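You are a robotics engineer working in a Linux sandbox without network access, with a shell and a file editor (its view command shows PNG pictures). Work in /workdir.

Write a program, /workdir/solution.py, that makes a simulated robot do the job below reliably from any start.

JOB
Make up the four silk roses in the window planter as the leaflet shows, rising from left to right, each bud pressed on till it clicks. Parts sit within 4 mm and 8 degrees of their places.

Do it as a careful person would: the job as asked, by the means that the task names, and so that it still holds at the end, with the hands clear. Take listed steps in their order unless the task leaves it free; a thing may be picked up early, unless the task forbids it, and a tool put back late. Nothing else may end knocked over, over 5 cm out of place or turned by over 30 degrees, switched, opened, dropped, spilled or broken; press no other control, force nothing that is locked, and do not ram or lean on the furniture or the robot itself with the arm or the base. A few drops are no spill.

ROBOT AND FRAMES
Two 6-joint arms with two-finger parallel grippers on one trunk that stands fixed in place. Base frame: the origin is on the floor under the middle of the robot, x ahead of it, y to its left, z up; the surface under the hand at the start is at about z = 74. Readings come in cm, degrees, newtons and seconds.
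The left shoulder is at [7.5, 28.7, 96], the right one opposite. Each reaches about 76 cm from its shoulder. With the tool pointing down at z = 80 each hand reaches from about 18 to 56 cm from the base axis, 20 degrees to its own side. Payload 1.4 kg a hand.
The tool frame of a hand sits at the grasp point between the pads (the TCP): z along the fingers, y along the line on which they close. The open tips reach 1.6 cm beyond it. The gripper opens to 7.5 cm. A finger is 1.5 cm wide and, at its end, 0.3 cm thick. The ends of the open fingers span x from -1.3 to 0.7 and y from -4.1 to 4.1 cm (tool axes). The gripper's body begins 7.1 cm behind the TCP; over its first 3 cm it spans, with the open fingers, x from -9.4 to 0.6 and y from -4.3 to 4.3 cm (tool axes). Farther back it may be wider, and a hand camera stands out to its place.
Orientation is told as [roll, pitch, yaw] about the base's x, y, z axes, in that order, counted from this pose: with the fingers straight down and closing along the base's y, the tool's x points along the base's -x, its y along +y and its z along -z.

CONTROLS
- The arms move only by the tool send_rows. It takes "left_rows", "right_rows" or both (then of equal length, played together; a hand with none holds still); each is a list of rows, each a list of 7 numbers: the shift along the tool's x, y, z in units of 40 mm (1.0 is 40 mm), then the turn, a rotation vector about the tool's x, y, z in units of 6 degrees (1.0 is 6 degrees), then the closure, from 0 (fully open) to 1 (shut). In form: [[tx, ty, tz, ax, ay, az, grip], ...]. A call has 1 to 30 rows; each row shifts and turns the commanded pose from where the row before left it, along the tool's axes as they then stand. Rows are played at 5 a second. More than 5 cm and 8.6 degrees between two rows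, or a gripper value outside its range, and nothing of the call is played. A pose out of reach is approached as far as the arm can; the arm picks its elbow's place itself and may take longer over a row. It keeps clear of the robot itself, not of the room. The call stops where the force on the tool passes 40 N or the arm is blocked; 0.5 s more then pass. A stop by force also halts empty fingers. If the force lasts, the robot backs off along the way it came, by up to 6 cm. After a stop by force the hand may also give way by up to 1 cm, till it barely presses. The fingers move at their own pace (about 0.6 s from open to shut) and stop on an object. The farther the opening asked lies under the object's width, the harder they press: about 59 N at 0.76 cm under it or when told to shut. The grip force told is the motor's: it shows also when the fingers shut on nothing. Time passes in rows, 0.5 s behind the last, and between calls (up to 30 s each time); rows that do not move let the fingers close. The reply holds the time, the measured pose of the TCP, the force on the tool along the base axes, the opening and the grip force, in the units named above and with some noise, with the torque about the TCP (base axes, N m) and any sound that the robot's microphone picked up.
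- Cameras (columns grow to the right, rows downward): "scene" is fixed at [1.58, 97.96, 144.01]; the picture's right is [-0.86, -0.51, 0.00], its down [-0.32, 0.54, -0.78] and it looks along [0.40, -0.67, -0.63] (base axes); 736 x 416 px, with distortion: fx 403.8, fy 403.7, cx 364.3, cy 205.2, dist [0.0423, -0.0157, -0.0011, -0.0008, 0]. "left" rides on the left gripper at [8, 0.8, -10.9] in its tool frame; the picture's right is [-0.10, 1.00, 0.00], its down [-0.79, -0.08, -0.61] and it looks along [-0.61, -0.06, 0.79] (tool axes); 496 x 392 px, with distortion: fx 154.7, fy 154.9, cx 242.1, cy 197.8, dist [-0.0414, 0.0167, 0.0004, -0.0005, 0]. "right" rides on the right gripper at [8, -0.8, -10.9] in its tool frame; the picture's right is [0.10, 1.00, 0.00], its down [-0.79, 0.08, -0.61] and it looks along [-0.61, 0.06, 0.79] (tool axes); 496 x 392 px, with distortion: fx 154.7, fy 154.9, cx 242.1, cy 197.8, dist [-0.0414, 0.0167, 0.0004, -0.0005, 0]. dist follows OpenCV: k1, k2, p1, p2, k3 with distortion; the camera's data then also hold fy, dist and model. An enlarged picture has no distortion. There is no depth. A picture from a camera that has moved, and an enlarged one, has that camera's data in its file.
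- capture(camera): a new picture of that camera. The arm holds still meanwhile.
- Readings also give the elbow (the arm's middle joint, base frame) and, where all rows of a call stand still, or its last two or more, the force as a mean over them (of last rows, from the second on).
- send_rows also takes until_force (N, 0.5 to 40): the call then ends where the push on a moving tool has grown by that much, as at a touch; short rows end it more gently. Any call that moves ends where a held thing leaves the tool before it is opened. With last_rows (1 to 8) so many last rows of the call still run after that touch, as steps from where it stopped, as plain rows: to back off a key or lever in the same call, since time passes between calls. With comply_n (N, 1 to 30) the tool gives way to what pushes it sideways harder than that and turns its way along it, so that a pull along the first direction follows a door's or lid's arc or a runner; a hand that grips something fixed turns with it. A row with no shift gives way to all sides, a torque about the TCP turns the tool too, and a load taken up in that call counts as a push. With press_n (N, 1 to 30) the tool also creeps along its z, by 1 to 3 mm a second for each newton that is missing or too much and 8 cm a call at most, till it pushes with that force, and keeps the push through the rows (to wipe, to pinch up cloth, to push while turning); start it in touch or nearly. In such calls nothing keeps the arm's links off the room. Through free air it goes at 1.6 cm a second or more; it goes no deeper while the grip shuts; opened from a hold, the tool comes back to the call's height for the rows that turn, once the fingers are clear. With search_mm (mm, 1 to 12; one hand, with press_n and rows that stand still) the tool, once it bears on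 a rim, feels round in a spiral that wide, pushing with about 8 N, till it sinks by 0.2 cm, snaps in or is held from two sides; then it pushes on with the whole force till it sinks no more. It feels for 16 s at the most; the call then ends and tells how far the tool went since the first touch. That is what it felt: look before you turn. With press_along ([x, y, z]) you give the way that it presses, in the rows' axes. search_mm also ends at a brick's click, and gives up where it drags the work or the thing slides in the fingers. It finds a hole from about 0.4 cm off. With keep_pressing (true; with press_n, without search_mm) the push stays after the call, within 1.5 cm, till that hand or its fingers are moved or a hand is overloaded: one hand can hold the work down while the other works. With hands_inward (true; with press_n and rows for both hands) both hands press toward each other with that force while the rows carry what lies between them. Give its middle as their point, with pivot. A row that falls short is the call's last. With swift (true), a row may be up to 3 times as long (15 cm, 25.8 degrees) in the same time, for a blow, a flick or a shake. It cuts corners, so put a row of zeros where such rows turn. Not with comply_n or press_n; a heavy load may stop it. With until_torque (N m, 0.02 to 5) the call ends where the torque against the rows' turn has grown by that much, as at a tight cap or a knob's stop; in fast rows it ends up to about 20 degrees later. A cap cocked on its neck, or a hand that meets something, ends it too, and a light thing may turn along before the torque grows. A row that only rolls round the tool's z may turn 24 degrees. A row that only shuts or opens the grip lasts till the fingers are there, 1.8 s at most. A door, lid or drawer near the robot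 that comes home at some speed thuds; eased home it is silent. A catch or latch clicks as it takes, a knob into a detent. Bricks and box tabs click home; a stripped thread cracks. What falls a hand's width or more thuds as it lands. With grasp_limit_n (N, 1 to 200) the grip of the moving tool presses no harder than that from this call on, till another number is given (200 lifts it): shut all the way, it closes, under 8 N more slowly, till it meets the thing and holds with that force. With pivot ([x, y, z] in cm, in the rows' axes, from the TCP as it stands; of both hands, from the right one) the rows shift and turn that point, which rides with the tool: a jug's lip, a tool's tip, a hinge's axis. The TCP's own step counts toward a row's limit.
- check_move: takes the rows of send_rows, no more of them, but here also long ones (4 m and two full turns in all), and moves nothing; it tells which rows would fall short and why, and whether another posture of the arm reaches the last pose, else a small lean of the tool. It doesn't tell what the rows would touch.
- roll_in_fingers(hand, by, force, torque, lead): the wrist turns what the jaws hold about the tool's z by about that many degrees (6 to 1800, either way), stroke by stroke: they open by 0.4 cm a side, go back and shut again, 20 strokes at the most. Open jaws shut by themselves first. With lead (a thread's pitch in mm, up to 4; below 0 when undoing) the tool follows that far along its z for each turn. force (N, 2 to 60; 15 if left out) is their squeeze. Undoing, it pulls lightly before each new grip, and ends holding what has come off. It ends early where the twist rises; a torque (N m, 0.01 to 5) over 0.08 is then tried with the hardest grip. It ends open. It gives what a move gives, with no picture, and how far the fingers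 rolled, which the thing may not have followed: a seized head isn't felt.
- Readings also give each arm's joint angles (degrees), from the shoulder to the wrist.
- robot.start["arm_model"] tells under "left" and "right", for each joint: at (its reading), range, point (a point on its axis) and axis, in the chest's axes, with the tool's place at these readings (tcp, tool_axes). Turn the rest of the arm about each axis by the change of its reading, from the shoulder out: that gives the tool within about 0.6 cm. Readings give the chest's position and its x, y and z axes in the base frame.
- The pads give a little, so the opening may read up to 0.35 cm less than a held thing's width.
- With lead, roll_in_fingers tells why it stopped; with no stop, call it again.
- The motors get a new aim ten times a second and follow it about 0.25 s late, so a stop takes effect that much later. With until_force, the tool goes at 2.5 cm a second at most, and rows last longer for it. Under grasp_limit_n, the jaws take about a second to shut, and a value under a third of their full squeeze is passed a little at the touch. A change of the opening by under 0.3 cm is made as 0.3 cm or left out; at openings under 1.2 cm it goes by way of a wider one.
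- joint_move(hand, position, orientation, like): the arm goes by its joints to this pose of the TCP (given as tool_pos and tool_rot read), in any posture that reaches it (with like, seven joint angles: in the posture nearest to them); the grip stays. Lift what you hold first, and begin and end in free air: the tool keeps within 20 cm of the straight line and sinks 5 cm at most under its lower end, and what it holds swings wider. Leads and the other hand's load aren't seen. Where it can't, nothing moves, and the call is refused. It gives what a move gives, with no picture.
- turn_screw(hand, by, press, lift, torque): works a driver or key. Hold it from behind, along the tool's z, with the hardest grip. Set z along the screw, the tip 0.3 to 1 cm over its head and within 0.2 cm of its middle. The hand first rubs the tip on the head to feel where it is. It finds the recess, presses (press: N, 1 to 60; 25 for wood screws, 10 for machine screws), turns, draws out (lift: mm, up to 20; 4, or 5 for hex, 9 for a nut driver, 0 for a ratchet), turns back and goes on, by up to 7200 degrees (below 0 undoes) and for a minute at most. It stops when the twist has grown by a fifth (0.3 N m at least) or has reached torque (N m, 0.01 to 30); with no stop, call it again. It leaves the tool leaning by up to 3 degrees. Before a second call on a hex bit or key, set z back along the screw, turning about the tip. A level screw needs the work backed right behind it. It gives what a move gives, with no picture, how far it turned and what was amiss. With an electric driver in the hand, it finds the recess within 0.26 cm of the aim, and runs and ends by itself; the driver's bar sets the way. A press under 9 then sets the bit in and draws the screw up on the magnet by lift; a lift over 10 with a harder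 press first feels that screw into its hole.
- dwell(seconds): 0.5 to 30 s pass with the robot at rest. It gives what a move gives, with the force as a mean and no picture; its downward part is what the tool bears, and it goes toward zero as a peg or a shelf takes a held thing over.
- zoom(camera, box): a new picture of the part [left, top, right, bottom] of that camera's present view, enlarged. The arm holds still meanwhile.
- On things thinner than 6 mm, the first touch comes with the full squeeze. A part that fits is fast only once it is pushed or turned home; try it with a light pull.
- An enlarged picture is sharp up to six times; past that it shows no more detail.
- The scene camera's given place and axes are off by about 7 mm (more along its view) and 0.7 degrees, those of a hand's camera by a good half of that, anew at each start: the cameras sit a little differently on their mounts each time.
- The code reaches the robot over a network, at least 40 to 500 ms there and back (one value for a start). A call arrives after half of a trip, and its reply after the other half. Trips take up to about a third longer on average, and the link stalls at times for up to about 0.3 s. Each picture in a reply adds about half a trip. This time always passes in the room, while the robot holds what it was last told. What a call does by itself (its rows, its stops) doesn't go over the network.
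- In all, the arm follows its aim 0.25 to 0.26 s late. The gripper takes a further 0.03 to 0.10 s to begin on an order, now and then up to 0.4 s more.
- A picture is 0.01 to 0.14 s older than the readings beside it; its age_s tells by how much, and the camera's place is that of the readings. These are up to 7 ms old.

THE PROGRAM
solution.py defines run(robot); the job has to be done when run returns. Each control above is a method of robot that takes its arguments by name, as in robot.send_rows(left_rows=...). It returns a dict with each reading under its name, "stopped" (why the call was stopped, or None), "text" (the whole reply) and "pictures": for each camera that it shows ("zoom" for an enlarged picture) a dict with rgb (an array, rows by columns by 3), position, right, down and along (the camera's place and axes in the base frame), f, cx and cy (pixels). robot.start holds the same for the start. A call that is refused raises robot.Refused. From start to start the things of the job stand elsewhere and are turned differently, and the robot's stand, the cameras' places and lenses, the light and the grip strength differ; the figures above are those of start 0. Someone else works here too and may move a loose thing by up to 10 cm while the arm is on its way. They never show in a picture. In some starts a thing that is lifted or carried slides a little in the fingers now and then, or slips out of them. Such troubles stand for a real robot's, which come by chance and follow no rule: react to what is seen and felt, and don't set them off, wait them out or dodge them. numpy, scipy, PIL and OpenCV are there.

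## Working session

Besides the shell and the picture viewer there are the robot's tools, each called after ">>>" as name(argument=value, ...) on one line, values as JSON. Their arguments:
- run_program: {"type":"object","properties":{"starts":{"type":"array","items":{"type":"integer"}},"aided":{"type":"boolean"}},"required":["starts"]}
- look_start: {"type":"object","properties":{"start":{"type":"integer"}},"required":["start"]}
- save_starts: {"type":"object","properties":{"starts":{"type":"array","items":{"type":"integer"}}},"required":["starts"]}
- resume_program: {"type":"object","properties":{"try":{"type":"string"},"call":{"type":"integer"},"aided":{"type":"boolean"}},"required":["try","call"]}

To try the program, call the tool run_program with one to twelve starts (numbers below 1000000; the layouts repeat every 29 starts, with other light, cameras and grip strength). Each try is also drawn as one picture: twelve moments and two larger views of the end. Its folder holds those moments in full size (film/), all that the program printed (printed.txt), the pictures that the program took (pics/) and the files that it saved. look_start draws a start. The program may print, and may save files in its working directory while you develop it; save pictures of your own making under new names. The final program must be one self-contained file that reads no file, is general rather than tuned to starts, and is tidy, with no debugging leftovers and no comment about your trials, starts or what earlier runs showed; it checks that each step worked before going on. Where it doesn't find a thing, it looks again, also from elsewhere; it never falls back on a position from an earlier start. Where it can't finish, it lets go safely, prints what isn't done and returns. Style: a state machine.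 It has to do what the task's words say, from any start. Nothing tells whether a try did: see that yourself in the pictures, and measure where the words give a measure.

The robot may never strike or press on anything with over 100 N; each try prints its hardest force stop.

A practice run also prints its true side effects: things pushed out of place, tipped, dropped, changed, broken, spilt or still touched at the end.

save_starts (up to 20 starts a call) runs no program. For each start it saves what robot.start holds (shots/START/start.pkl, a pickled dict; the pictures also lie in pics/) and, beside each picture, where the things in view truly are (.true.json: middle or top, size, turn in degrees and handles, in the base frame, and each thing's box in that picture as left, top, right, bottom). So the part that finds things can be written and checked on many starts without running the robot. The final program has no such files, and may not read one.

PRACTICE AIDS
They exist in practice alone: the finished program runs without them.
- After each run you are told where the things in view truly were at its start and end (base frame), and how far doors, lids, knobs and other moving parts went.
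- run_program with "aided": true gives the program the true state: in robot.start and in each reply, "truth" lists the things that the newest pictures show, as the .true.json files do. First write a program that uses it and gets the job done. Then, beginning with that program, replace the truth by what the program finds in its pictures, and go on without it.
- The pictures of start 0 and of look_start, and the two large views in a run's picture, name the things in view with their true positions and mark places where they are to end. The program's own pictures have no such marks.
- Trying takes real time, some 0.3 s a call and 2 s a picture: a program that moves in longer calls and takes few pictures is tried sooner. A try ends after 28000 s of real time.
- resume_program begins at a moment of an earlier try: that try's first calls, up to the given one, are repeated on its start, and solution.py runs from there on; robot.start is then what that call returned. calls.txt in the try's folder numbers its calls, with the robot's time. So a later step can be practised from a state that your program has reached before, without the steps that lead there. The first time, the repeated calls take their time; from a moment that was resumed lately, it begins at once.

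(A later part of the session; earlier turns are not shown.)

```bash
cd /workdir; ls; wc -l src/*.py; cat src/80_job.py
```

```text
build.sh
ctx.py
dev
fm.py
mont.py
pics
rd.py
resume.py
resume2.py
runs
shots
show.py
solution.py
src
start0
summ.py
    23 src/00_head.py
   236 src/10_geom.py
   137 src/20_view.py
   271 src/25_shapes.py
   148 src/30_calib.py
   447 src/50_world.py
   162 src/60_arm.py
   280 src/70_plan.py
   520 src/80_job.py
  2224 total
# ---------------------------------------------------------------------------------------------
# The job, as a state machine
# ---------------------------------------------------------------------------------------------

# Postures (degrees) that show the whole table and move every joint widely.
SURVEY_POSTURES = {
    "left": [(40, 15, 80, 65, 20, 35), (55, 25, 70, 65, 15, 80), (60, 10, 85, 75, 0, 0), (35, 30, 60, 80, 5, -35),
             (45, 20, 80, 50, -15, -40), (70, -10, 120, 65, 35, -70), (20, -20, 130, 20, -20, -65),
             (-15, 25, 90, 30, 40, -75), (-45, 20, 80, 70, -35, -85), (-30, -5, 95, 80, -20, -40),
             (-55, 15, 90, 75, -40, 85), (0, -20, 120, 55, 25, 80), (-20, 5, 120, 35, 0, -20),
             (30, 0, 125, 45, 10, 55)],
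    "right": [(-70, -15, 125, 80, -40, 80), (-25, 10, 85, 70, 0, 0), (-45, -15, 115, 60, -25, -80),
              (-15, 0, 95, 75, -30, -25), (30, -15, 125, 20, -25, -80), (30, 30, 60, 65, -40, -90),
              (40, 35, 65, 75, 35, -70), (60, -20, 125, 75, 25, -60), (55, 5, 95, 70, 40, 85),
              (45, 5, 110, 15, 30, 75), (35, 30, 65, 75, -5, 75), (20, 40, 85, 35, 0, 0), (0, 15, 115, 35, -10, -30)]}
PARKED = {"left": np.r_[60 * DEG, TUCKED], "right": np.r_[-40 * DEG, TUCKED]}
TRAVEL_PACE = 3.0                                                   # cm a row
HOLD_SPREAD = [0.06, 0.1, 0.06, 0.15, 0.15, 0.15]                   # how far a part may sit off in the fingers
SLIP_SPREAD = [0.2, 0.2, 0.2, 0.25, 0.25, 0.25]                     # the same after a slip
SLIP_TILTS = [turned(about(1, tilt * DEG), 0.8 * Z) for tilt in (0, 18, -18, 36, -36)]
PATIENCE = 18                            # setbacks over one part, after which the job is given up


class State(Enum):
    SURVEY = auto()
    CHOOSE = auto()
    SEARCH = auto()
    PICK = auto()
    CARRY = auto()
    SET_DOWN = auto()
    AIM = auto()
    THREAD = auto()
    PRESS = auto()
    STRAIGHTEN = auto()
    RELEASE = auto()
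    CHECK = auto()
    REGRIP = auto()
    RECOVER = auto()
    FINISH = auto()
    DONE = auto()


FITTING = {State.CARRY, State.AIM, State.THREAD, State.PRESS, State.STRAIGHTEN, State.RELEASE, State.CHECK,
           State.REGRIP}


class Job:
    """Each state is the method of that name, which returns the next state. A Trouble leads to RECOVER."""

    def __init__(self, robot):
        self.robot, self.arms = robot, [Arm(robot, side) for side in SHOULDER]
        self.arms[0].other, self.arms[1].other = self.arms[::-1]
        self.world = World()
        self.planner = Planner(self.world, self.arms)
        self.state, self.failed = State.SURVEY, None
        self.arm, self.rose = self.arms[0], 0
        self.part = self.grasp = self.target = None
        self.early = False               # whether the part is only being brought into the open
        self.trail = None                # where the part in work was last known to be
        self.poor_views = []             # places from which the other hand has watched in vain
        self.poor_grasps = []            # poses of the hand in which it has failed to take a part
        self.unconfirmed = []            # buds that have clicked, but whose roses were not seen standing afterwards
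        self.regrips = np.zeros(4, int)
        self.setbacks = np.zeros(4, int)                            # for each rose, since it last got a part

    def run(self):
        while self.state is not State.DONE:
            checkpoint(self)  #DEV
            try:
                self.state = getattr(self, self.state.name.lower())()
            except (Trouble, self.robot.Refused, ValueError) as trouble:     # ValueError: a fit with too little data
                print(f"{self.state.name.lower()}: {trouble}")
                self.setbacks[self.rose] += 1
                self.failed = self.failed if self.state is State.RECOVER else self.state
                excess = self.setbacks[self.rose] - PATIENCE
                self.state = State.RECOVER if excess < 5 else State.FINISH if excess < 8 else State.DONE
        undone = [str(part) for part in self.world.parts if part.rose is None or part in self.unconfirmed]
        print(f"Not seen in place: {', '.join(undone)}." if undone else "All four roses are made up.")

    def open_steps(self):
        """Rose and pattern of each part that is still to be fitted in the leaflet's present step."""
        counts = [len(self.world.rose(rose)) for rose in range(4)]
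        return [(rose, part) for rose, part in enumerate(self.world.parts[4 * min(counts):][:4])
                if counts[rose] == min(counts)]

    def lost(self):
        return [part for part in self.world.parts if part.T is None and part is not self.arm.part]

    def mouth(self):
        return self.world.mouth(self.rose, self.part.shape)[:3, 3]

    # Moves and looks

    def travel(self, arm, q):
        if abs(q - arm.q).max() > DEG:
            path = self.planner.route(arm, q) if self.world.mapped else np.linspace(arm.q, q, 20)[1:]
            if path is None:
                raise Trouble(f"the {arm.side} arm has no free way")
            arm.follow(path, TRAVEL_PACE)

    def park(self, arm):
        self.travel(arm, PARKED[arm.side])

    def approach(self, arm, tool):
        """Travels to a pose of the hand, once the other arm has made way."""
        if self.planner.in_the_way(arm, tool):
            self.park(arm.other)
        self.travel(arm, arm.model.joints(tool))

    def go_to_see(self, arms, point, distance, slope, tried, **options):
        """Brings one of the arms to where it sees the point well, and returns that arm."""
        for _ in range(4):
            choices = [(*self.planner.viewpoint(arm, point, distance, slope, tried, **options), arm) for arm in arms]
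            cost, tool, arm = min(choices, key=lambda choice: choice[0])
            if cost < np.inf:
                arm.closure, eye = 0, (tool @ arm.model.camera_in_tool())[:3, 3]
                note('viewpoint', arm.side, cost, eye - point)  #DEV
                if arm.other in arms and self.planner.in_the_way(arm, tool):
                    self.park(arm.other)
                if (path := self.planner.route(arm, arm.model.joints(tool))) is not None:
                    arm.follow(path, TRAVEL_PACE)
                    return arm
                tried = [*tried, eye, eye]
        raise Trouble("there is no place to look from")

    def watch_rose(self, tool):
        """Lets the other hand watch the rose from the side, past the fingers of the working hand at this pose."""
        arm, shape, point = self.arm, self.part.shape, self.mouth() + Z
        half, own_sight = shape.grip_width / 2, unit((point - (tool @ arm.model.camera_in_tool())[:3, 3])[:2])
        fingers = [Block(tool, [-1.3, y, -3], [0.6, y + 0.5, 1.6]) for y in (-half - 0.5, half)]

        def drawback(eyes):
            hidden = sum(finger.crossed(eyes[:, None], transform(tool @ arm.hold, shape.marrow)) for finger in fingers)
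            alike = (unit((point - eyes)[:, :2]) @ own_sight) ** 2
            return 4 * hidden.mean(1) ** 2 + 1.2 * alike / (1.01 - alike)

        way = np.array([arm.tool, tool, self.target @ inverse(arm.hold)])
        self.go_to_see([arm.other], point, 20, 28 * DEG, self.poor_views, drawback=drawback,
                       but=[self.part, *self.world.rose(self.rose)], other_tool=way)

    def look_around(self, spot, radius, level=TABLE_Z + 3):
        """Views of what lies around the spot at this level, from four sides."""
        spot, views = np.r_[spot[:2], level], []
        for _ in range(4):
            arm = self.go_to_see([arm for arm in self.arms if not arm.part], spot, 14 + 0.7 * radius, 50 * DEG,
                                 tried=[view.eye for view in views])
            views.append(arm.look(spot + lathe([(radius, -3), (radius, 3)]), 0))
        return views

    def tour(self):
        """Views of the whole table; after a setback, from other places than before."""
        views, turn = [], np.eye(6)[0] * 7 * np.sin(2 * self.setbacks[self.rose])
        for arm in self.arms:
            self.park(arm.other)
            arm.closure = 0
            for q in np.radians(SURVEY_POSTURES[arm.side] + turn):
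                if not self.world.mapped or self.planner.gaps(arm, arm.model.tool(q), FULL_OPEN).min() > 2:
                    self.travel(arm, q)
                    views += [arm.zoom(box) for box in WIDE_BOXES]
        return views

    def find_lost(self, views):
        """Looks for the lost parts in the views, and again from nearby wherever their colours show."""
        self.world.find_parts(views, self.lost())
        for colour in {part.colour for part in self.lost()}:
            for spot in self.world.unexplained(views, colour)[:2]:
                if any(part.colour == colour for part in self.lost()):
                    note('closer', colour, spot)  #DEV
                    self.world.find_parts(views + self.look_around(spot, 8), self.lost(), least=0.45)

    def find_on_roses(self):
        """Looks whether lost parts of the present step sit on the roses."""
        for rose, pattern in self.open_steps():
            if part := next((part for part in self.lost() if part.like(pattern)), None):
                seat = self.planner.seats(part, rose)[0]
                middle = transform(seat, part.shape.middle)
                views = self.look_around(middle, 6, middle[2])
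                fit = max((self.world.fit_loose(part.shape, part.colour, T, views) for T in seat @ SPINS[:15]),
                          key=lambda fit: fit.merit)
                note('on rose', rose, fit, (fit.T - seat)[:3, 3])  #DEV
                if fit.agreement > 0.55 and norm((fit.T - seat)[:3, 3]) < 1:
                    part.T = fit.T

    def see_hold(self, views):
        """Measures how the part sits in the fingers, from the hand's own view and any others."""
        arm, part = self.arm, self.part
        views = [self.world.clean(view, transform(arm.held, part.shape.marrow), [part.colour]) for view in views]
        hold, tool = arm.hold, arm.tool
        best = first = locate(part.shape.pieces(part.colour, hold), tool, views[0], HOLD_SPREAD[:3])
        for tilt, slip in itertools.product(SLIP_TILTS, part.shape.slips()) if first.agreement < 0.75 else ():
            slipped = tilt @ arm.hold @ slip
            fit = fit_outline(part.shape.pieces(part.colour, slipped), tool, views[:1], SLIP_SPREAD, 0.8, 9)
            if fit.merit > 1.3 * best.merit and (fit.agreement > 0.8 or first.agreement < 0.4):
                best, hold = fit, inverse(tool) @ fit.T @ slipped
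                note('slipped', rotvec(tilt[:3, :3])[1] / DEG, rotvec(slip[:3, :3])[2] / DEG, slip[2, 3], fit)  #DEV
        T = measure(part.shape.pieces(part.colour, hold), arm.tool, views, HOLD_SPREAD)
        if T is None:
            raise Trouble(f"the {part} doesn't show in the hand")
        note('hold', rotvec((inverse(arm.tool) @ T @ hold @ inverse(arm.hold))[:3, :3]) / DEG, 'at', transform(inverse(arm.tool) @ T @ hold, max(part.shape.grip_heights) * Z), arm.opening)  #DEV
        arm.hold = inverse(arm.tool) @ T @ hold

    def see_planter(self, arm):
        return self.world.confirm_planter(arm.look(transform(self.world.planter.T, SOCKETS), 3))

    def see_lean(self):
        roses = sorted(range(4), key=lambda rose: abs(rose - self.rose))[:3]
        stems = np.vstack([transform(self.world.rose(rose)[0].T, STEMS[rose].skin) for rose in roses])
        return self.world.lean(self.rose, roses[1:], [hand.look(stems, 2) for hand in self.arms])

    def let_go(self, lift):
        arm, tool = self.arm, self.arm.tool
        self.part.T, arm.part = arm.held, None
        self.trail = self.part.middle
        arm.relax()
        arm.loosen(self.part.shape.open_width)
        arm.rise(tool, lift)

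    # States

    def survey(self):
        """Calibrates the arms and maps the table."""
        world, models, views = self.world, [arm.model for arm in self.arms], self.tour()
        agreeing, spots = calibrate_arms(models, views)
        note('agreeing', agreeing)  #DEV
        if agreeing < 200:
            raise Trouble("the pictures have too little in common")
        level = levelling(spots)
        for model in models:
            own = [view for view in views if view.model is model]
            model.move_world(level)
            balance_white(model, own)
            own[0].refresh()
            calibrate_fingers(model, [own[::2], own[1::2]])
        for view in views:
            view.refresh()
        world.find_leaflet(transform(level, spots))
        world.find_rack(views)
        world.find_planter(views)
        if not world.mapped:
            raise Trouble("the leaflet, the rack or the planter doesn't show")
        world.find_trays(views)
        self.find_lost(views)
        world.find_room()
        return State.CHOOSE

    def choose(self):
        """Chooses the next part, the hand that takes it, and the grasp. A troublesome part waits for its fellows.

        Before the first stem goes in, parts that the roses would shut in are brought into the open.
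        """
        world, steps = self.world, [step for step in self.open_steps() if self.setbacks[step[0]] < PATIENCE]
        if not steps:
            return State.FINISH
        early = [] if any(part.rose is not None for part in world.parts) else self.planner.shut_in()
        early = [(rose, part) for rose, part in early if self.setbacks[rose] < PATIENCE // 2]
        self.rose, pattern = min(early or steps, key=lambda step: self.setbacks[step[0]] // 4)
        self.early, parts = bool(early), [pattern] if early else world.loose_like(pattern, self.rose)
        if not parts:
            raise Trouble(f"no {pattern} is to be seen")
        cost, self.part, self.arm, self.grasp = self.planner.best_grasp(parts, self.rose, self.poor_grasps, self.early)
        note('choose', self.part, self.part.middle, 'tilt', angle_between(self.part.T[:3, 2], Z) / DEG, self.arm.side, cost)  #DEV
        if cost == np.inf:
            self.trail, self.part.T = self.part.middle, None
            raise Trouble(f"no hand can take the {self.part}")
        return State.PICK

    def search(self):
        """Looks for the planter if it has been moved, and for lost parts: where they were, then everywhere."""
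        world = self.world
        if not world.planter_sure:
            world.find_planter(self.look_around(world.planter.T[:3, 3], 24))
            if not world.planter_sure:
                raise Trouble("the planter doesn't show")
        if self.arm.part:
            return State.CARRY
        if self.lost() and self.trail is not None:
            self.find_lost(self.look_around(self.trail, 15))
        if self.lost():
            self.find_lost(self.tour())
        self.find_on_roses()
        return State.CHOOSE

    def pick(self):
        """Comes down on the part, looking at it on the way, grips it and lifts it."""
        arm, part, shape, planned = self.arm, self.part, self.part.shape, self.part.T @ self.grasp
        lift = HOVER if self.world.perch(part) is None else shape.hover
        self.trail, self.poor_views, arm.clicked = part.middle, [], False
        self.poor_grasps.append(planned)

        def grasp_in_sight():
            if not self.world.confirm(part, arm.look(transform(part.T, shape.skin), 1.5)):
                raise Trouble(f"the {part} is no longer where it was")
            return shifted(planned, transform(part.T @ self.grasp - planned, Z))

        arm.closure = 1 - shape.open_width / FULL_OPEN
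        self.approach(arm, raised(planned, HOVER))
        if not self.see_planter(arm):
            raise Trouble("the planter is no longer where it was")
        tool = grasp_in_sight()
        for attempt, tolerance in enumerate((0.25, 0.35, 0.6)):
            arm.poise(raised(tool, 0.6 * HOVER), 0.2)
            arm.line(tool if attempt else grasp_in_sight(), 0.5)
            tool = grasp_in_sight()
            note('at grasp', (arm.tool - tool)[:3, 3])  #DEV
            if norm((tool - arm.tool)[:3, 3]) < tolerance:
                break
        else:
            raise Trouble(f"the hand doesn't get down to the {part}")
        arm.grip(shape.grip_force)
        note('gripped', arm.opening, (inverse(part.T @ self.grasp) @ arm.tool)[:3, 3])  #DEV
        if not arm.spans(part):
            part.T = None
            raise Trouble(f"the fingers have missed the {part}")
        arm.part, arm.hold, part.T = part, inverse(arm.tool) @ part.T, None
        arm.rise(arm.tool, lift)
        self.see_hold([arm.look(transform(arm.held, shape.skin), 1.5)])
        self.poor_grasps.pop()
        return State.CARRY

    def carry(self):
        """Brings the part over its rose, where the other hand watches, or else over a free spot."""
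        arm, part, setbacks = self.arm, self.part, self.setbacks[self.rose]
        aside = self.early or len(self.poor_views) > 2 or setbacks >= PATIENCE
        self.target, final = self.planner.best_place(arm, self.rose, aside)
        note('carry', final, self.target[:3, 3], self.target[:3, 2], arm.model.joints(self.target @ inverse(arm.hold)) / DEG)  #DEV
        if not final:
            self.approach(arm, raised(self.target @ inverse(arm.hold), HOVER))
            return State.SET_DOWN
        hover = shifted(self.target, part.shape.hover * Z) @ inverse(arm.hold)
        rise = next((rise for rise in (6, 4, 2) if arm.model.slack(shifted(hover, rise * Z)) > 4 * DEG), 0.5)
        self.approach(arm, shifted(hover, rise * Z))
        if not self.see_planter(arm):
            raise Trouble("the planter is no longer where it was")
        self.watch_rose(hover)
        arm.poise(hover, 0.3)
        return State.AIM

    def set_down(self):
        """Sets the part down on the table, by touch, and checks where it stands."""
        arm, part = self.arm, self.part
        arm.poise(shifted(self.target, 2 * Z) @ inverse(arm.hold), 0.3)
        for height in (-0.3, -0.6, -0.9, -1.3, -1.7, -2.2):
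            lag = arm.lower(shifted(self.target, height * Z))
            note('down', height, lag, arm.force)  #DEV
            if lag > 0.9 or 0.45 < lag < 0.3 - height:
                break
        self.let_go(HOVER)
        if not self.world.confirm(part, arm.look(transform(part.T, part.shape.skin), 2.0)):
            raise Trouble(f"the {part} has not stayed as it was set down")
        self.setbacks[self.rose] += 1
        return State.CHOOSE

    def aim(self):
        """Lines the part up with its socket or stem, both seen in the same two pictures."""
        arm, part, world = self.arm, self.part, self.world
        for tolerance in (0.15, 0.2, 0.25, 0.3):
            points = np.vstack([transform(arm.held, part.shape.skin), self.mouth() - 3 * Z])
            views = [hand.look(points, 1.5) for hand in (arm, arm.other)]
            self.see_hold(views)
            offset = world.rose_offset(self.rose, part, arm.held, views)
            if offset is None:
                raise Trouble(f"the place for the {part} doesn't show")
            seats, R = shifted(self.planner.seats(part, self.rose), offset), arm.held[:3, :3]
            self.target = seats[(seats[:, :3, 0] @ R[:, 0]).argmax()]
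            if part.shape is not SPRIG:
                self.target[:3, :3] = swing(R[:, 2], Z) @ R
            hover = shifted(self.target, part.shape.hover * Z)
            shift, turn = norm((hover - arm.held)[:3, 3]), norm(rotvec(hover[:3, :3].T @ R))
            note('aim off', (hover - arm.held)[:3, 3], turn / DEG)  #DEV
            if turn > 20 * DEG or arm.model.slack(np.array([hover, self.target]) @ inverse(arm.hold)).min() < -DEG:
                raise Trouble(f"the {part} has turned in the fingers")
            arm.poise(hover @ inverse(arm.hold), 0.09)
            if shift < 0.8 and turn < 5 * DEG and norm((hover - arm.held)[:2, 3]) < tolerance:
                return State.THREAD
        raise Trouble(f"the {part} can't be lined up")

    def thread(self):
        """Lowers the part onto its seat in steps. Where it lags it is caught, and a tremble may free it."""
        arm, depth = self.arm, self.part.shape.depth
        for height in [*(h for h in depth - np.array([0.7, 1.3, 2.2, 4.2, 6.2]) if h > 0.2), -0.3]:
            goal = shifted(self.target, height * Z)
            lag = arm.lower(goal)
            note('thread', height - depth, (arm.held - goal)[:3, 3], arm.force)  #DEV
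            if min(lag, height + lag) > 0.45:
                lag = arm.lower(goal, settle=True)
                note(' tremble', (arm.held - goal)[:3, 3], arm.force)  #DEV
            on_tip = self.part.shape not in STEMS and height + lag > depth - 0.12
            if on_tip or lag > 1.0:
                break
        if height + lag > 0.45:
            raise Trouble(f"the {self.part} is caught {height + lag:.1f} cm above its seat")
        return State.PRESS if self.part.shape is BUD else State.RELEASE

    def press(self):
        """Presses the bud down, harder and harder, till it clicks."""
        arm = self.arm
        arm.goal = arm.q
        for force in range(12, 28, 3):
            if not arm.clicked:
                arm.push(-force * Z)
                note('press', force, (arm.held - self.target)[:3, 3], arm.force, arm.opening)  #DEV
        return State.STRAIGHTEN if arm.clicked else State.RELEASE

    def straighten(self):
        """Moves the finished rose by its bud till it stands upright and its leaves point as they should."""
        arm, sprig = self.arm, self.world.rose(self.rose)[1]
        for _ in range(3):
            self.part.T = arm.held
            views = [hand.look(transform(sprig.T, SPRIG.skin), 1.5) for hand in (arm, arm.other)]
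            twist, lean = self.world.twist(self.rose, sprig, views), self.see_lean()
            if abs(twist) < 3.5 * DEG and norm(lean) < 0.15:
                break
            tool = shifted(turned(about(2, -twist), arm.held[:3, 3]) @ arm.tool, -lean)
            if arm.model.slack(shifted(tool, np.outer([0, BUD.hover], Z))).min() < 2 * DEG:
                break
            arm.line(tool, 0.5)
        return State.RELEASE

    def release(self):
        self.let_go(self.part.shape.hover)
        self.poor_views = []
        return State.CHECK

    def check(self):
        """Checks that the part sits where it should; if it doesn't, it counts as loose and is taken anew."""
        arm, part, world = self.arm, self.part, self.world
        part.T = seat = pose(self.target[:3, :3], self.planner.seats(part, self.rose)[0, :3, 3])
        if self.poor_views:
            self.watch_rose(arm.tool)
        points = transform(seat, part.shape.skin)
        views = [hand.look(np.vstack([points, seat[:3, 3] - 3 * Z, self.mouth()]), 1.5) for hand in (arm, arm.other)]
        if self.poor_views and part.shape.leaves:
            part.T = seat @ spun(world.twist(self.rose, part, views))
        offset = world.rose_offset(self.rose, part, part.T, views)
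        T = measure(above(part.pieces(), TABLE_Z + PLANTER_HEIGHT - seat[2, 3]), part.T,
                    [world.clean(view, points, [part.colour], [part, *world.rose(self.rose)]) for view in views],
                    [0.05, 0.05, 0.15, 0.15, 0.15, 0.15])
        if offset is None and T is not None and part.shape in STEMS:
            offset = (seat - T)[:3, 3]   # the stem hides its socket, but can stand here only in it
        note('sits', offset, None if T is None else rotvec(T[:3, :3] @ seat[:3, :3].T) / DEG)  #DEV
        if part.shape is BUD and arm.clicked:                       # it is fast, and must not be taken again
            if offset is None and len(self.poor_views) < 3:
                raise Trouble(f"the {part} doesn't show on its seat")
            if offset is None:
                self.unconfirmed.append(part)
            elif self.regrips[self.rose] < 3 and norm(self.see_lean()) > 0.22:
                return State.REGRIP
        else:
            if offset is None or T is None:
                raise Trouble(f"the {part} doesn't show on its seat")
            turn = norm(rotvec(T[:3, :3] @ seat[:3, :3].T) * [1, 1, part.shape is SPRIG])
            if part.shape is BUD or norm(offset) > 0.6 or turn > 7 * DEG:
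                part.T = T
                self.setbacks[self.rose] += 1
                return State.CHOOSE
        part.rose, self.setbacks[self.rose], self.trail = self.rose, 0, None
        return State.CHOOSE

    def regrip(self):
        """Takes a finished rose by its bud again, since it has come to lean in its socket."""
        arm = self.arm
        self.regrips[self.rose] += 1
        arm.open(BUD.open_width)
        arm.line(shifted(arm.tool, self.see_lean() + ((self.target - arm.held)[2, 3] + 0.3) * Z), 0.3)
        arm.grip(BUD.grip_force / 2)
        if not arm.spans(self.part):
            raise Trouble(f"the fingers have missed the {self.part}")
        arm.part = self.part
        return State.STRAIGHTEN

    def recover(self):
        """Takes stock after a setback, lifts the hand clear, and goes on from what is known."""
        arm, part, world = self.arm, self.part, self.world
        given_up = self.setbacks[self.rose] >= PATIENCE
        if self.failed is State.SURVEY:
            return State.DONE if self.setbacks[self.rose] > 2 else State.SURVEY
        on_rose = self.failed in FITTING and norm(arm.held[:2, 3] - self.mouth()[:2]) < 2.5
        self.poor_views.append(arm.other.model.camera(arm.other.q)[:3, 3])
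        if arm.crowded:
            arm.crowded = False
            self.park(arm.other)
        if arm.part:
            arm.grip(part.shape.grip_force)
            if arm.opening < 0.15:
                self.trail, arm.part = arm.held[:3, 3], None
        if arm.part and on_rose and arm.clicked:
            return State.STRAIGHTEN if self.failed in (State.THREAD, State.PRESS) else State.RELEASE
        if part and not arm.part:
            arm.open(max(part.shape.open_width, arm.opening))
        arm.relax()
        if self.failed is State.PICK:
            arm.rise(arm.tool, self.trail[2] + part.shape.height / 2 + HOVER - arm.tool[2, 3])
        elif on_rose or self.failed is State.SET_DOWN:
            arm.rise(arm.tool, (self.target - arm.held)[2, 3] + max(part.shape.hover, 3))
        if on_rose and not arm.part:
            if len(self.poor_views) < 4 or arm.clicked:
                return State.CHECK
            part.T = None
        planter_there = world.planter_sure and all(self.see_planter(hand) for hand in self.arms)
        if not given_up and (not planter_there or self.lost()):
            return State.SEARCH
        return State.CARRY if arm.part else State.CHOOSE

    def finish(self):
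        """Parks the arms. Anything still held is first brought as low as it goes, and let go there."""
        arm = self.arm
        if arm.part:
            tools = shifted(arm.tool, np.arange(0, -40, -0.5)[:, None] * Z)
            room = np.c_[self.planner.gaps(arm, tools, arm.opening), arm.model.slack(tools) / (6 * DEG),
                         self.world.clearance(transform(tools @ arm.hold, arm.part.shape.marrow))].min(1)
            with contextlib.suppress(Trouble):
                arm.line(tools[(room[1:] < 0.3).argmax()])
            self.let_go(HOVER)
        self.park(arm.other)
        self.park(arm)
        return State.DONE


def run(robot):
    Job(robot).run()
```

```bash
cd /workdir; grep -n "def " src/50_world.py; grep -h "plumb" runs/029_start128/log.txt runs/029_start138/log.txt runs/029_start133/log.txt | head -120
```

```text
9:    def __init__(self, T, low, high, rounding=0.0):
13:    def distance(self, points):
18:    def crossed(self, starts, ends):
32:    def __str__(self):
36:    def middle(self):
39:    def pieces(self):
42:    def like(self, other):
58:def colour_share(labels, colour):
65:def plan_view(views, z, cell, low=WORK_LOW, high=WORK_HIGH):
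79:def match_figure(share, grid, centres, half):
98:def best_views(views, point, count):
110:def views_of(views, ends):
115:def guess_poses(shape, anchors, share, grid):
138:    def __init__(self):
145:    def mapped(self):
148:    def placed(self, but=()):
151:    def rose(self, index):
155:    def mouth(self, index, shape):
160:    def perch(self, part):
165:    def loose_like(self, pattern, index):
171:    def set_planter(self, T):
178:    def ground(self, points):
183:    def clearance(self, points, but=(), lift=0.0, far=8.0, table=True):
196:    def clean(self, view, points, colours, but=(), around=1.0):
217:    def find_room(self):
224:    def free_spots(self, part, count):
234:    def find_leaflet(self, spots):
250:    def find_rack(self, views):
258:    def find_trays(self, views):
272:    def find_planter(self, views):
283:    def confirm_planter(self, view):
292:    def find_stems(self, views, lost):
309:    def find_parts(self, views, parts, least=0.6):
319:    def unexplained(self, views, colour):
338:    def recognise(self, views, spot, lost, least):
376:    def fit_loose(self, shape, colour, T, views, but=()):
388:    def confirm(self, part, view):
398:    def socket_in(self, views, index, but):
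404:    def head_in(self, views, index, but):
410:    def rose_offset(self, index, part, T, views):
418:    def overhang(self, index, view):
426:    def lean(self, index, fellows, views):
437:    def twist(self, index, part, views):
 plumb 0 <0.81 4.1/4.6 d0.14 #418> <0.84 26.1/30.4 d0.13 #419> 0.04 [-0.14 -0.99  0.  ]
 plumb 1 <0.85 4.2/4.4 d0.14 #420> <0.85 37.0/43.0 d0.11 #421> 0.05 [-0.59 -0.81  0.  ]
 plumb 2 <0.87 4.4/4.5 d0.14 #422> <0.88 37.7/42.3 d0.12 #423> 0.09 [-0.8 -0.6  0. ]
 plumb 0 <0.78 3.3/3.7 d0.15 #424> <0.83 21.4/25.2 d0.14 #425> 0.16 [ 0.78 -0.62  0.  ]
 plumb 1 <0.87 4.0/4.1 d0.15 #426> <0.83 27.5/32.6 d0.14 #427> -0.04 [ 0.66 -0.75  0.  ]
 plumb 2 <0.73 1.3/1.3 d0.15 #428> <0.90 31.0/33.9 d0.13 #429> -0.01 [ 0.46 -0.89  0.  ]
 plumb 0 <0.79 4.2/4.9 d0.14 #431> <0.85 27.4/31.6 d0.13 #432> 0.04 [-0.16 -0.99  0.  ]
 plumb 1 <0.88 4.4/4.5 d0.14 #433> <0.82 36.7/44.3 d0.11 #434> 0.05 [-0.6 -0.8  0. ]
 plumb 2 <0.88 4.4/4.5 d0.14 #435> <0.89 38.7/42.9 d0.12 #436> 0.08 [-0.8 -0.6  0. ]
 plumb 0 <0.77 3.3/3.7 d0.15 #437> <0.84 21.9/25.5 d0.14 #438> 0.15 [ 0.78 -0.62  0.  ]
 plumb 1 <0.87 4.0/4.1 d0.15 #439> <0.83 27.4/32.3 d0.14 #440> -0.04 [ 0.66 -0.75  0.  ]
 plumb 2 <0.73 1.3/1.3 d0.15 #441> <0.90 30.5/33.4 d0.13 #442> -0.01 [ 0.46 -0.89  0.  ]
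 plumb 0 <0.80 4.0/4.6 d0.14 #444> <0.85 27.0/31.1 d0.13 #445> 0.01 [-0.17 -0.99  0.  ]
 plumb 1 <0.87 4.3/4.5 d0.14 #446> <0.84 38.2/45.1 d0.11 #447> 0.06 [-0.6 -0.8  0. ]
 plumb 2 <0.88 4.4/4.5 d0.14 #448> <0.89 38.8/43.1 d0.12 #449> 0.09 [-0.8 -0.6  0. ]
 plumb 0 <0.79 3.4/3.7 d0.15 #450> <0.86 21.0/24.0 d0.14 #451> 0.11 [ 0.78 -0.62  0.  ]
 plumb 1 <0.87 4.0/4.1 d0.15 #452> <0.83 27.2/32.1 d0.14 #453> -0.03 [ 0.66 -0.75  0.  ]
 plumb 2 <0.64 1.1/1.3 d0.15 #454> <0.90 31.3/34.4 d0.13 #455> -0.02 [ 0.46 -0.89  0.  ]
 plumb 0 <0.85 4.4/4.8 d0.14 #461> <0.88 26.8/30.1 d0.13 #462> 0.05 [-0.16 -0.99  0.  ]
 plumb 1 <0.67 3.5/4.7 d0.15 #463> <0.86 35.5/41.0 d0.12 #464> 0.04 [-0.6 -0.8  0. ]
 plumb 2 <0.88 4.4/4.5 d0.14 #465> <0.86 37.0/42.4 d0.12 #466> 0.09 [-0.8 -0.6  0. ]
 plumb 0 <0.82 3.5/3.7 d0.15 #467> <0.85 22.4/25.8 d0.14 #468> -0.01 [ 0.78 -0.62  0.  ]
 plumb 1 <0.82 3.8/4.1 d0.15 #469> <0.84 26.8/31.3 d0.14 #470> -0.03 [ 0.66 -0.75  0.  ]
 plumb 2 <0.55 1.0/1.3 d0.15 #471> <0.90 30.3/33.1 d0.13 #472> -0.01 [ 0.46 -0.89  0.  ]
 plumb 1 <0.84 4.3/4.6 d0.14 #499> <0.79 25.7/32.2 d0.13 #500> -0.03 [-0.05 -1.    0.  ]
 plumb 0 <0.76 4.1/4.9 d0.14 #501> <0.86 25.8/29.7 d0.11 #502> 0.01 [ 0.46 -0.89  0.  ]
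 plumb 2 <0.82 4.3/4.8 d0.14 #503> <0.86 36.9/42.3 d0.11 #504> 0.08 [-0.53 -0.85  0.  ]
 plumb 1 <0.00 0.0/0.0 d0.15 #505> <0.86 21.3/24.2 d0.14 #506> -0.29 [ 0.8 -0.6  0. ]
 plumb 0 <0.00 0.0/0.0 d0.15 #507> <0.86 26.2/30.1 d0.14 #508> -0.45 [ 0.87 -0.49  0.  ]
 plumb 2 <0.00 0.0/0.0 d0.15 #509> <0.83 23.8/28.0 d0.14 #510> -0.32 [ 0.66 -0.75  0.  ]
 plumb 1 <0.77 4.4/5.2 d0.14 #516> <0.73 22.1/29.9 d0.13 #517> 0.01 [-0.05 -1.    0.  ]
 plumb 0 <0.51 3.2/5.7 d0.15 #518> <0.84 24.0/28.1 d0.11 #519> 0.02 [ 0.45 -0.89  0.  ]
 plumb 2 <0.85 4.8/5.1 d0.14 #520> <0.86 30.7/35.2 d0.13 #521> 0.07 [-0.52 -0.85  0.  ]
 plumb 1 <0.00 0.0/0.0 d0.15 #522> <0.85 21.2/24.6 d0.14 #523> -0.33 [ 0.8 -0.6  0. ]
 plumb 0 <0.00 0.0/0.0 d0.15 #524> <0.84 26.0/30.4 d0.14 #525> -0.44 [ 0.87 -0.49  0.  ]
 plumb 2 <0.00 0.0/0.0 d0.15 #526> <0.83 23.4/27.8 d0.14 #527> -0.31 [ 0.66 -0.75  0.  ]
 plumb 2 <0.83 4.7/5.1 d0.14 #543> <0.80 25.4/31.1 d0.13 #544> -0.27 [ 0.04 -1.    0.  ]
 plumb 1 <0.81 4.4/5.0 d0.14 #545> <0.75 23.2/30.6 d0.11 #546> -0.02 [ 0.52 -0.85  0.  ]
 plumb 3 <0.81 4.6/5.2 d0.14 #547> <0.89 36.3/40.5 d0.11 #548> -0.00 [-0.48 -0.88  0.  ]
 plumb 2 <0.72 3.6/4.5 d0.15 #549> <0.85 23.9/27.7 d0.14 #550> -0.00 [ 0.78 -0.62  0.  ]
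 plumb 1 <0.82 3.6/3.8 d0.15 #551> <0.79 26.2/32.6 d0.14 #552> 0.01 [ 0.86 -0.52  0.  ]
 plumb 3 <0.00 0.0/0.0 d0.15 #553> <0.80 28.6/35.4 d0.13 #554> -0.33 [ 0.65 -0.76  0.  ]
 plumb 2 <0.84 4.4/4.7 d0.14 #556> <0.83 26.0/31.0 d0.13 #557> -0.16 [ 0.05 -1.    0.  ]
 plumb 1 <0.85 4.4/4.7 d0.14 #558> <0.74 23.0/30.7 d0.12 #559> -0.01 [ 0.53 -0.85  0.  ]
 plumb 3 <0.80 4.5/5.1 d0.14 #560> <0.88 35.9/40.1 d0.11 #561> 0.02 [-0.47 -0.88  0.  ]
 plumb 2 <0.70 3.5/4.5 d0.15 #562> <0.86 23.8/27.0 d0.14 #563> 0.02 [ 0.78 -0.62  0.  ]
 plumb 1 <0.85 3.7/3.8 d0.15 #564> <0.80 27.0/33.1 d0.14 #565> 0.01 [ 0.86 -0.52  0.  ]
 plumb 3 <0.00 0.0/0.0 d0.15 #566> <0.79 27.7/34.6 d0.13 #567> -0.32 [ 0.65 -0.76  0.  ]
 plumb 2 <0.84 4.6/4.9 d0.14 #569> <0.85 26.4/30.7 d0.12 #570> -0.08 [ 0.06 -1.    0.  ]
 plumb 1 <0.86 4.5/4.7 d0.14 #571> <0.73 23.4/31.6 d0.11 #572> -0.02 [ 0.53 -0.85  0.  ]
 plumb 3 <0.81 4.5/5.1 d0.14 #573> <0.88 36.2/40.8 d0.11 #574> 0.02 [-0.45 -0.89  0.  ]
 plumb 2 <0.74 3.7/4.5 d0.15 #575> <0.86 24.4/27.9 d0.14 #576> 0.01 [ 0.78 -0.62  0.  ]
 plumb 1 <0.83 3.6/3.8 d0.15 #577> <0.78 26.7/33.6 d0.14 #578> 0.00 [ 0.86 -0.52  0.  ]
 plumb 3 <0.00 0.0/0.0 d0.15 #579> <0.79 27.6/34.7 d0.13 #580> -0.32 [ 0.65 -0.76  0.  ]
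 plumb 2 <0.82 4.6/5.2 d0.14 #586> <0.86 24.1/27.7 d0.13 #587> 0.05 [ 0.06 -1.    0.  ]
 plumb 1 <0.72 4.3/5.5 d0.15 #588> <0.75 22.1/29.0 d0.12 #589> -0.00 [ 0.53 -0.85  0.  ]
 plumb 3 <0.81 4.6/5.1 d0.14 #590> <0.87 28.9/32.6 d0.13 #591> 0.02 [-0.46 -0.89  0.  ]
 plumb 2 <0.76 3.8/4.5 d0.15 #592> <0.87 24.2/27.4 d0.14 #593> 0.00 [ 0.78 -0.62  0.  ]
 plumb 1 <0.82 3.5/3.8 d0.15 #594> <0.79 26.1/32.6 d0.14 #595> 0.02 [ 0.86 -0.52  0.  ]
 plumb 3 <0.00 0.0/0.0 d0.15 #596> <0.80 28.2/35.0 d0.13 #597> -0.32 [ 0.65 -0.76  0.  ]
 plumb 3 <0.83 4.6/5.1 d0.14 #621> <0.85 31.3/36.3 d0.13 #622> -0.24 [-0.49 -0.87  0.  ]
 plumb 2 <0.81 5.0/5.6 d0.14 #623> <0.81 25.9/31.3 d0.11 #624> 0.08 [ 0.1  -0.99  0.  ]
 plumb 1 <0.00 0.0/0.0 d0.15 #625> <0.71 10.6/14.4 d0.12 #626> -0.01 [ 0.6 -0.8  0. ]
 plumb 3 <0.00 0.0/0.0 d0.15 #627> <0.87 18.9/21.2 d0.14 #628> -0.09 [ 0.76 -0.65  0.  ]
 plumb 2 <0.00 0.0/0.0 d0.15 #629> <0.77 19.2/24.5 d0.14 #630> -0.30 [ 0.86 -0.51  0.  ]
 plumb 1 <0.00 0.0/0.0 d0.15 #631> <0.74 19.3/25.8 d0.14 #632> -0.35 [ 0.91 -0.41  0.  ]
 plumb 3 <0.80 4.6/5.3 d0.14 #634> <0.86 30.9/35.6 d0.13 #635> -0.25 [-0.49 -0.87  0.  ]
 plumb 2 <0.82 5.2/5.8 d0.14 #636> <0.81 25.6/30.9 d0.11 #637> 0.09 [ 0.1  -0.99  0.  ]
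 plumb 1 <0.00 0.0/0.0 d0.15 #638> <0.70 10.5/14.5 d0.12 #639> 0.05 [ 0.6 -0.8  0. ]
 plumb 3 <0.00 0.0/0.0 d0.15 #640> <0.88 18.4/20.5 d0.14 #641> -0.10 [ 0.76 -0.65  0.  ]
 plumb 2 <0.00 0.0/0.0 d0.15 #642> <0.78 19.2/24.1 d0.14 #643> -0.30 [ 0.86 -0.51  0.  ]
 plumb 1 <0.00 0.0/0.0 d0.15 #644> <0.73 19.3/26.1 d0.14 #645> -0.34 [ 0.91 -0.41  0.  ]
 plumb 3 <0.80 4.6/5.3 d0.14 #647> <0.86 30.6/35.1 d0.13 #648> -0.12 [-0.49 -0.87  0.  ]
 plumb 2 <0.82 4.8/5.4 d0.14 #649> <0.82 25.3/30.4 d0.10 #650> 0.09 [ 0.11 -0.99  0.  ]
 plumb 1 <0.00 0.0/0.0 d0.15 #651> <0.67 9.1/13.1 d0.13 #652> 0.05 [ 0.61 -0.79  0.  ]
 plumb 3 <0.00 0.0/0.0 d0.15 #653> <0.89 18.8/20.7 d0.14 #654> -0.05 [ 0.76 -0.65  0.  ]
 plumb 2 <0.00 0.0/0.0 d0.15 #655> <0.76 19.1/24.7 d0.14 #656> -0.30 [ 0.86 -0.51  0.  ]
 plumb 1 <0.00 0.0/0.0 d0.15 #657> <0.72 19.2/26.2 d0.14 #658> -0.34 [ 0.91 -0.41  0.  ]
 plumb 3 <0.74 4.7/5.8 d0.15 #664> <0.86 30.8/35.3 d0.13 #665> -0.07 [-0.47 -0.88  0.  ]
 plumb 2 <0.00 0.0/0.0 d0.15 #666> <0.84 24.7/28.9 d0.11 #667> 0.09 [ 0.13 -0.99  0.  ]
 plumb 1 <0.00 0.0/0.0 d0.15 #668> <0.84 9.3/10.5 d0.14 #669> 0.05 [ 0.62 -0.79  0.  ]
 plumb 3 <0.00 0.0/0.0 d0.15 #670> <0.89 18.2/20.0 d0.14 #671> 0.00 [ 0.76 -0.65  0.  ]
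 plumb 2 <0.00 0.0/0.0 d0.15 #672> <0.77 19.4/24.8 d0.14 #673> -0.30 [ 0.86 -0.51  0.  ]
 plumb 1 <0.00 0.0/0.0 d0.15 #674> <0.74 19.7/26.3 d0.14 #675> -0.34 [ 0.91 -0.41  0.  ]
 plumb 0 <0.83 3.6/3.8 d0.14 #486> <0.81 24.7/29.9 d0.12 #487> -0.04 [-0.36 -0.93  0.  ]
 plumb 1 <0.87 4.0/4.1 d0.14 #488> <0.83 32.2/38.3 d0.12 #489> 0.02 [-0.72 -0.7   0.  ]
 plumb 2 <0.80 3.9/4.3 d0.15 #490> <0.88 33.0/36.9 d0.12 #491> 0.00 [-0.85 -0.52  0.  ]
 plumb 0 <0.66 2.7/3.6 d0.15 #492> <0.78 11.3/14.1 d0.13 #493> 0.08 [ 0.97 -0.25  0.  ]
 plumb 1 <0.00 0.0/0.0 d0.15 #494> <0.85 16.2/18.6 d0.13 #495> -0.01 [ 0.92 -0.39  0.  ]
 plumb 2 <0.00 0.0/0.0 d0.15 #496> <0.93 7.6/7.7 d0.14 #497> -0.22 [ 0.7  -0.71  0.  ]
 plumb 0 <0.85 3.9/4.0 d0.14 #503> <0.84 24.9/29.2 d0.13 #504> 0.02 [-0.36 -0.93  0.  ]
 plumb 1 <0.89 4.3/4.4 d0.14 #505> <0.85 31.2/36.4 d0.12 #506> 0.02 [-0.71 -0.7   0.  ]
 plumb 2 <0.83 3.6/3.8 d0.15 #507> <0.89 31.1/34.4 d0.13 #508> 0.00 [-0.85 -0.52  0.  ]
 plumb 0 <0.61 2.6/3.8 d0.15 #509> <0.76 11.1/14.1 d0.13 #510> 0.11 [ 0.97 -0.25  0.  ]
 plumb 1 <0.00 0.0/0.0 d0.15 #511> <0.83 15.9/18.6 d0.13 #512> 0.00 [ 0.92 -0.39  0.  ]
 plumb 2 <0.00 0.0/0.0 d0.15 #513> <0.93 7.6/7.7 d0.14 #514> -0.21 [ 0.7  -0.71  0.  ]
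 plumb 1 <0.84 4.4/4.7 d0.14 #547> <0.88 28.6/31.9 d0.12 #548> -0.02 [-0.08 -1.    0.  ]
 plumb 0 <0.75 4.2/5.1 d0.14 #549> <0.79 23.1/28.8 d0.12 #550> 0.07 [ 0.47 -0.88  0.  ]
 plumb 2 <0.88 4.1/4.2 d0.14 #551> <0.86 37.8/43.4 d0.11 #552> -0.03 [-0.57 -0.82  0.  ]
 plumb 1 <0.00 0.0/0.0 d0.15 #553> <0.87 18.1/20.4 d0.14 #554> -0.13 [ 0.8 -0.6  0. ]
 plumb 0 <0.00 0.0/0.0 d0.15 #555> <0.91 25.4/27.3 d0.14 #556> -0.15 [ 0.89 -0.46  0.  ]
 plumb 2 <0.00 0.0/0.0 d0.15 #557> <0.84 16.0/18.5 d0.13 #558> -0.22 [ 0.62 -0.78  0.  ]
 plumb 1 <0.81 4.6/5.1 d0.14 #566> <0.85 25.1/29.1 d0.13 #567> -0.04 [-0.09 -1.    0.  ]
 plumb 0 <0.56 3.4/5.5 d0.15 #568> <0.79 22.0/27.4 d0.12 #569> 0.07 [ 0.47 -0.88  0.  ]
 plumb 2 <0.87 3.7/3.8 d0.15 #570> <0.90 34.5/37.9 d0.12 #571> -0.03 [-0.57 -0.82  0.  ]
 plumb 1 <0.00 0.0/0.0 d0.15 #572> <0.84 18.0/21.0 d0.14 #573> -0.22 [ 0.8 -0.6  0. ]
 plumb 0 <0.00 0.0/0.0 d0.15 #574> <0.90 25.0/27.3 d0.14 #575> -0.15 [ 0.89 -0.46  0.  ]
 plumb 2 <0.00 0.0/0.0 d0.15 #576> <0.82 16.0/19.0 d0.13 #577> -0.21 [ 0.62 -0.78  0.  ]
 plumb 2 <0.84 4.2/4.4 d0.14 #593> <0.86 26.0/29.6 d0.13 #594> -0.09 [-0.76 -0.65  0.  ]
 plumb 1 <0.00 0.0/0.0 d0.15 #595> <0.79 23.9/29.7 d0.09 #596> -0.06 [-0.21 -0.98  0.  ]
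 plumb 3 <0.63 2.9/4.0 d0.15 #597> <0.85 19.1/22.2 d0.14 #598> 0.06 [-0.9  -0.44  0.  ]
 plumb 2 <0.00 0.0/0.0 d0.15 #599> <0.85 28.2/32.5 d0.14 #600> -0.07 [ 0.66 -0.75  0.  ]
 plumb 1 <0.72 3.2/3.9 d0.15 #601> <0.78 27.6/34.8 d0.14 #602> 0.03 [ 0.8 -0.6  0. ]
 plumb 3 <0.00 0.0/0.0 d0.15 #603> <0.87 33.0/37.6 d0.12 #604> -0.08 [ 0.41 -0.91  0.  ]
 plumb 2 <0.83 4.7/5.2 d0.14 #611> <0.83 25.6/30.2 d0.13 #612> -0.23 [-0.76 -0.65  0.  ]
 plumb 1 <0.00 0.0/0.0 d0.15 #613> <0.86 14.2/16.0 d0.11 #614> -0.09 [-0.22 -0.98  0.  ]
 plumb 3 <0.68 1.8/2.2 d0.15 #615> <0.88 26.2/29.2 d0.13 #616> 0.01 [-0.9  -0.44  0.  ]
 plumb 2 <0.00 0.0/0.0 d0.15 #617> <0.84 27.3/32.1 d0.14 #618> -0.09 [ 0.66 -0.75  0.  ]
 plumb 1 <0.77 3.6/4.2 d0.15 #619> <0.78 27.3/34.5 d0.14 #620> -0.03 [ 0.8 -0.6  0. ]
 plumb 3 <0.00 0.0/0.0 d0.15 #621> <0.86 32.7/37.5 d0.13 #622> -0.08 [ 0.41 -0.91  0.  ]
```

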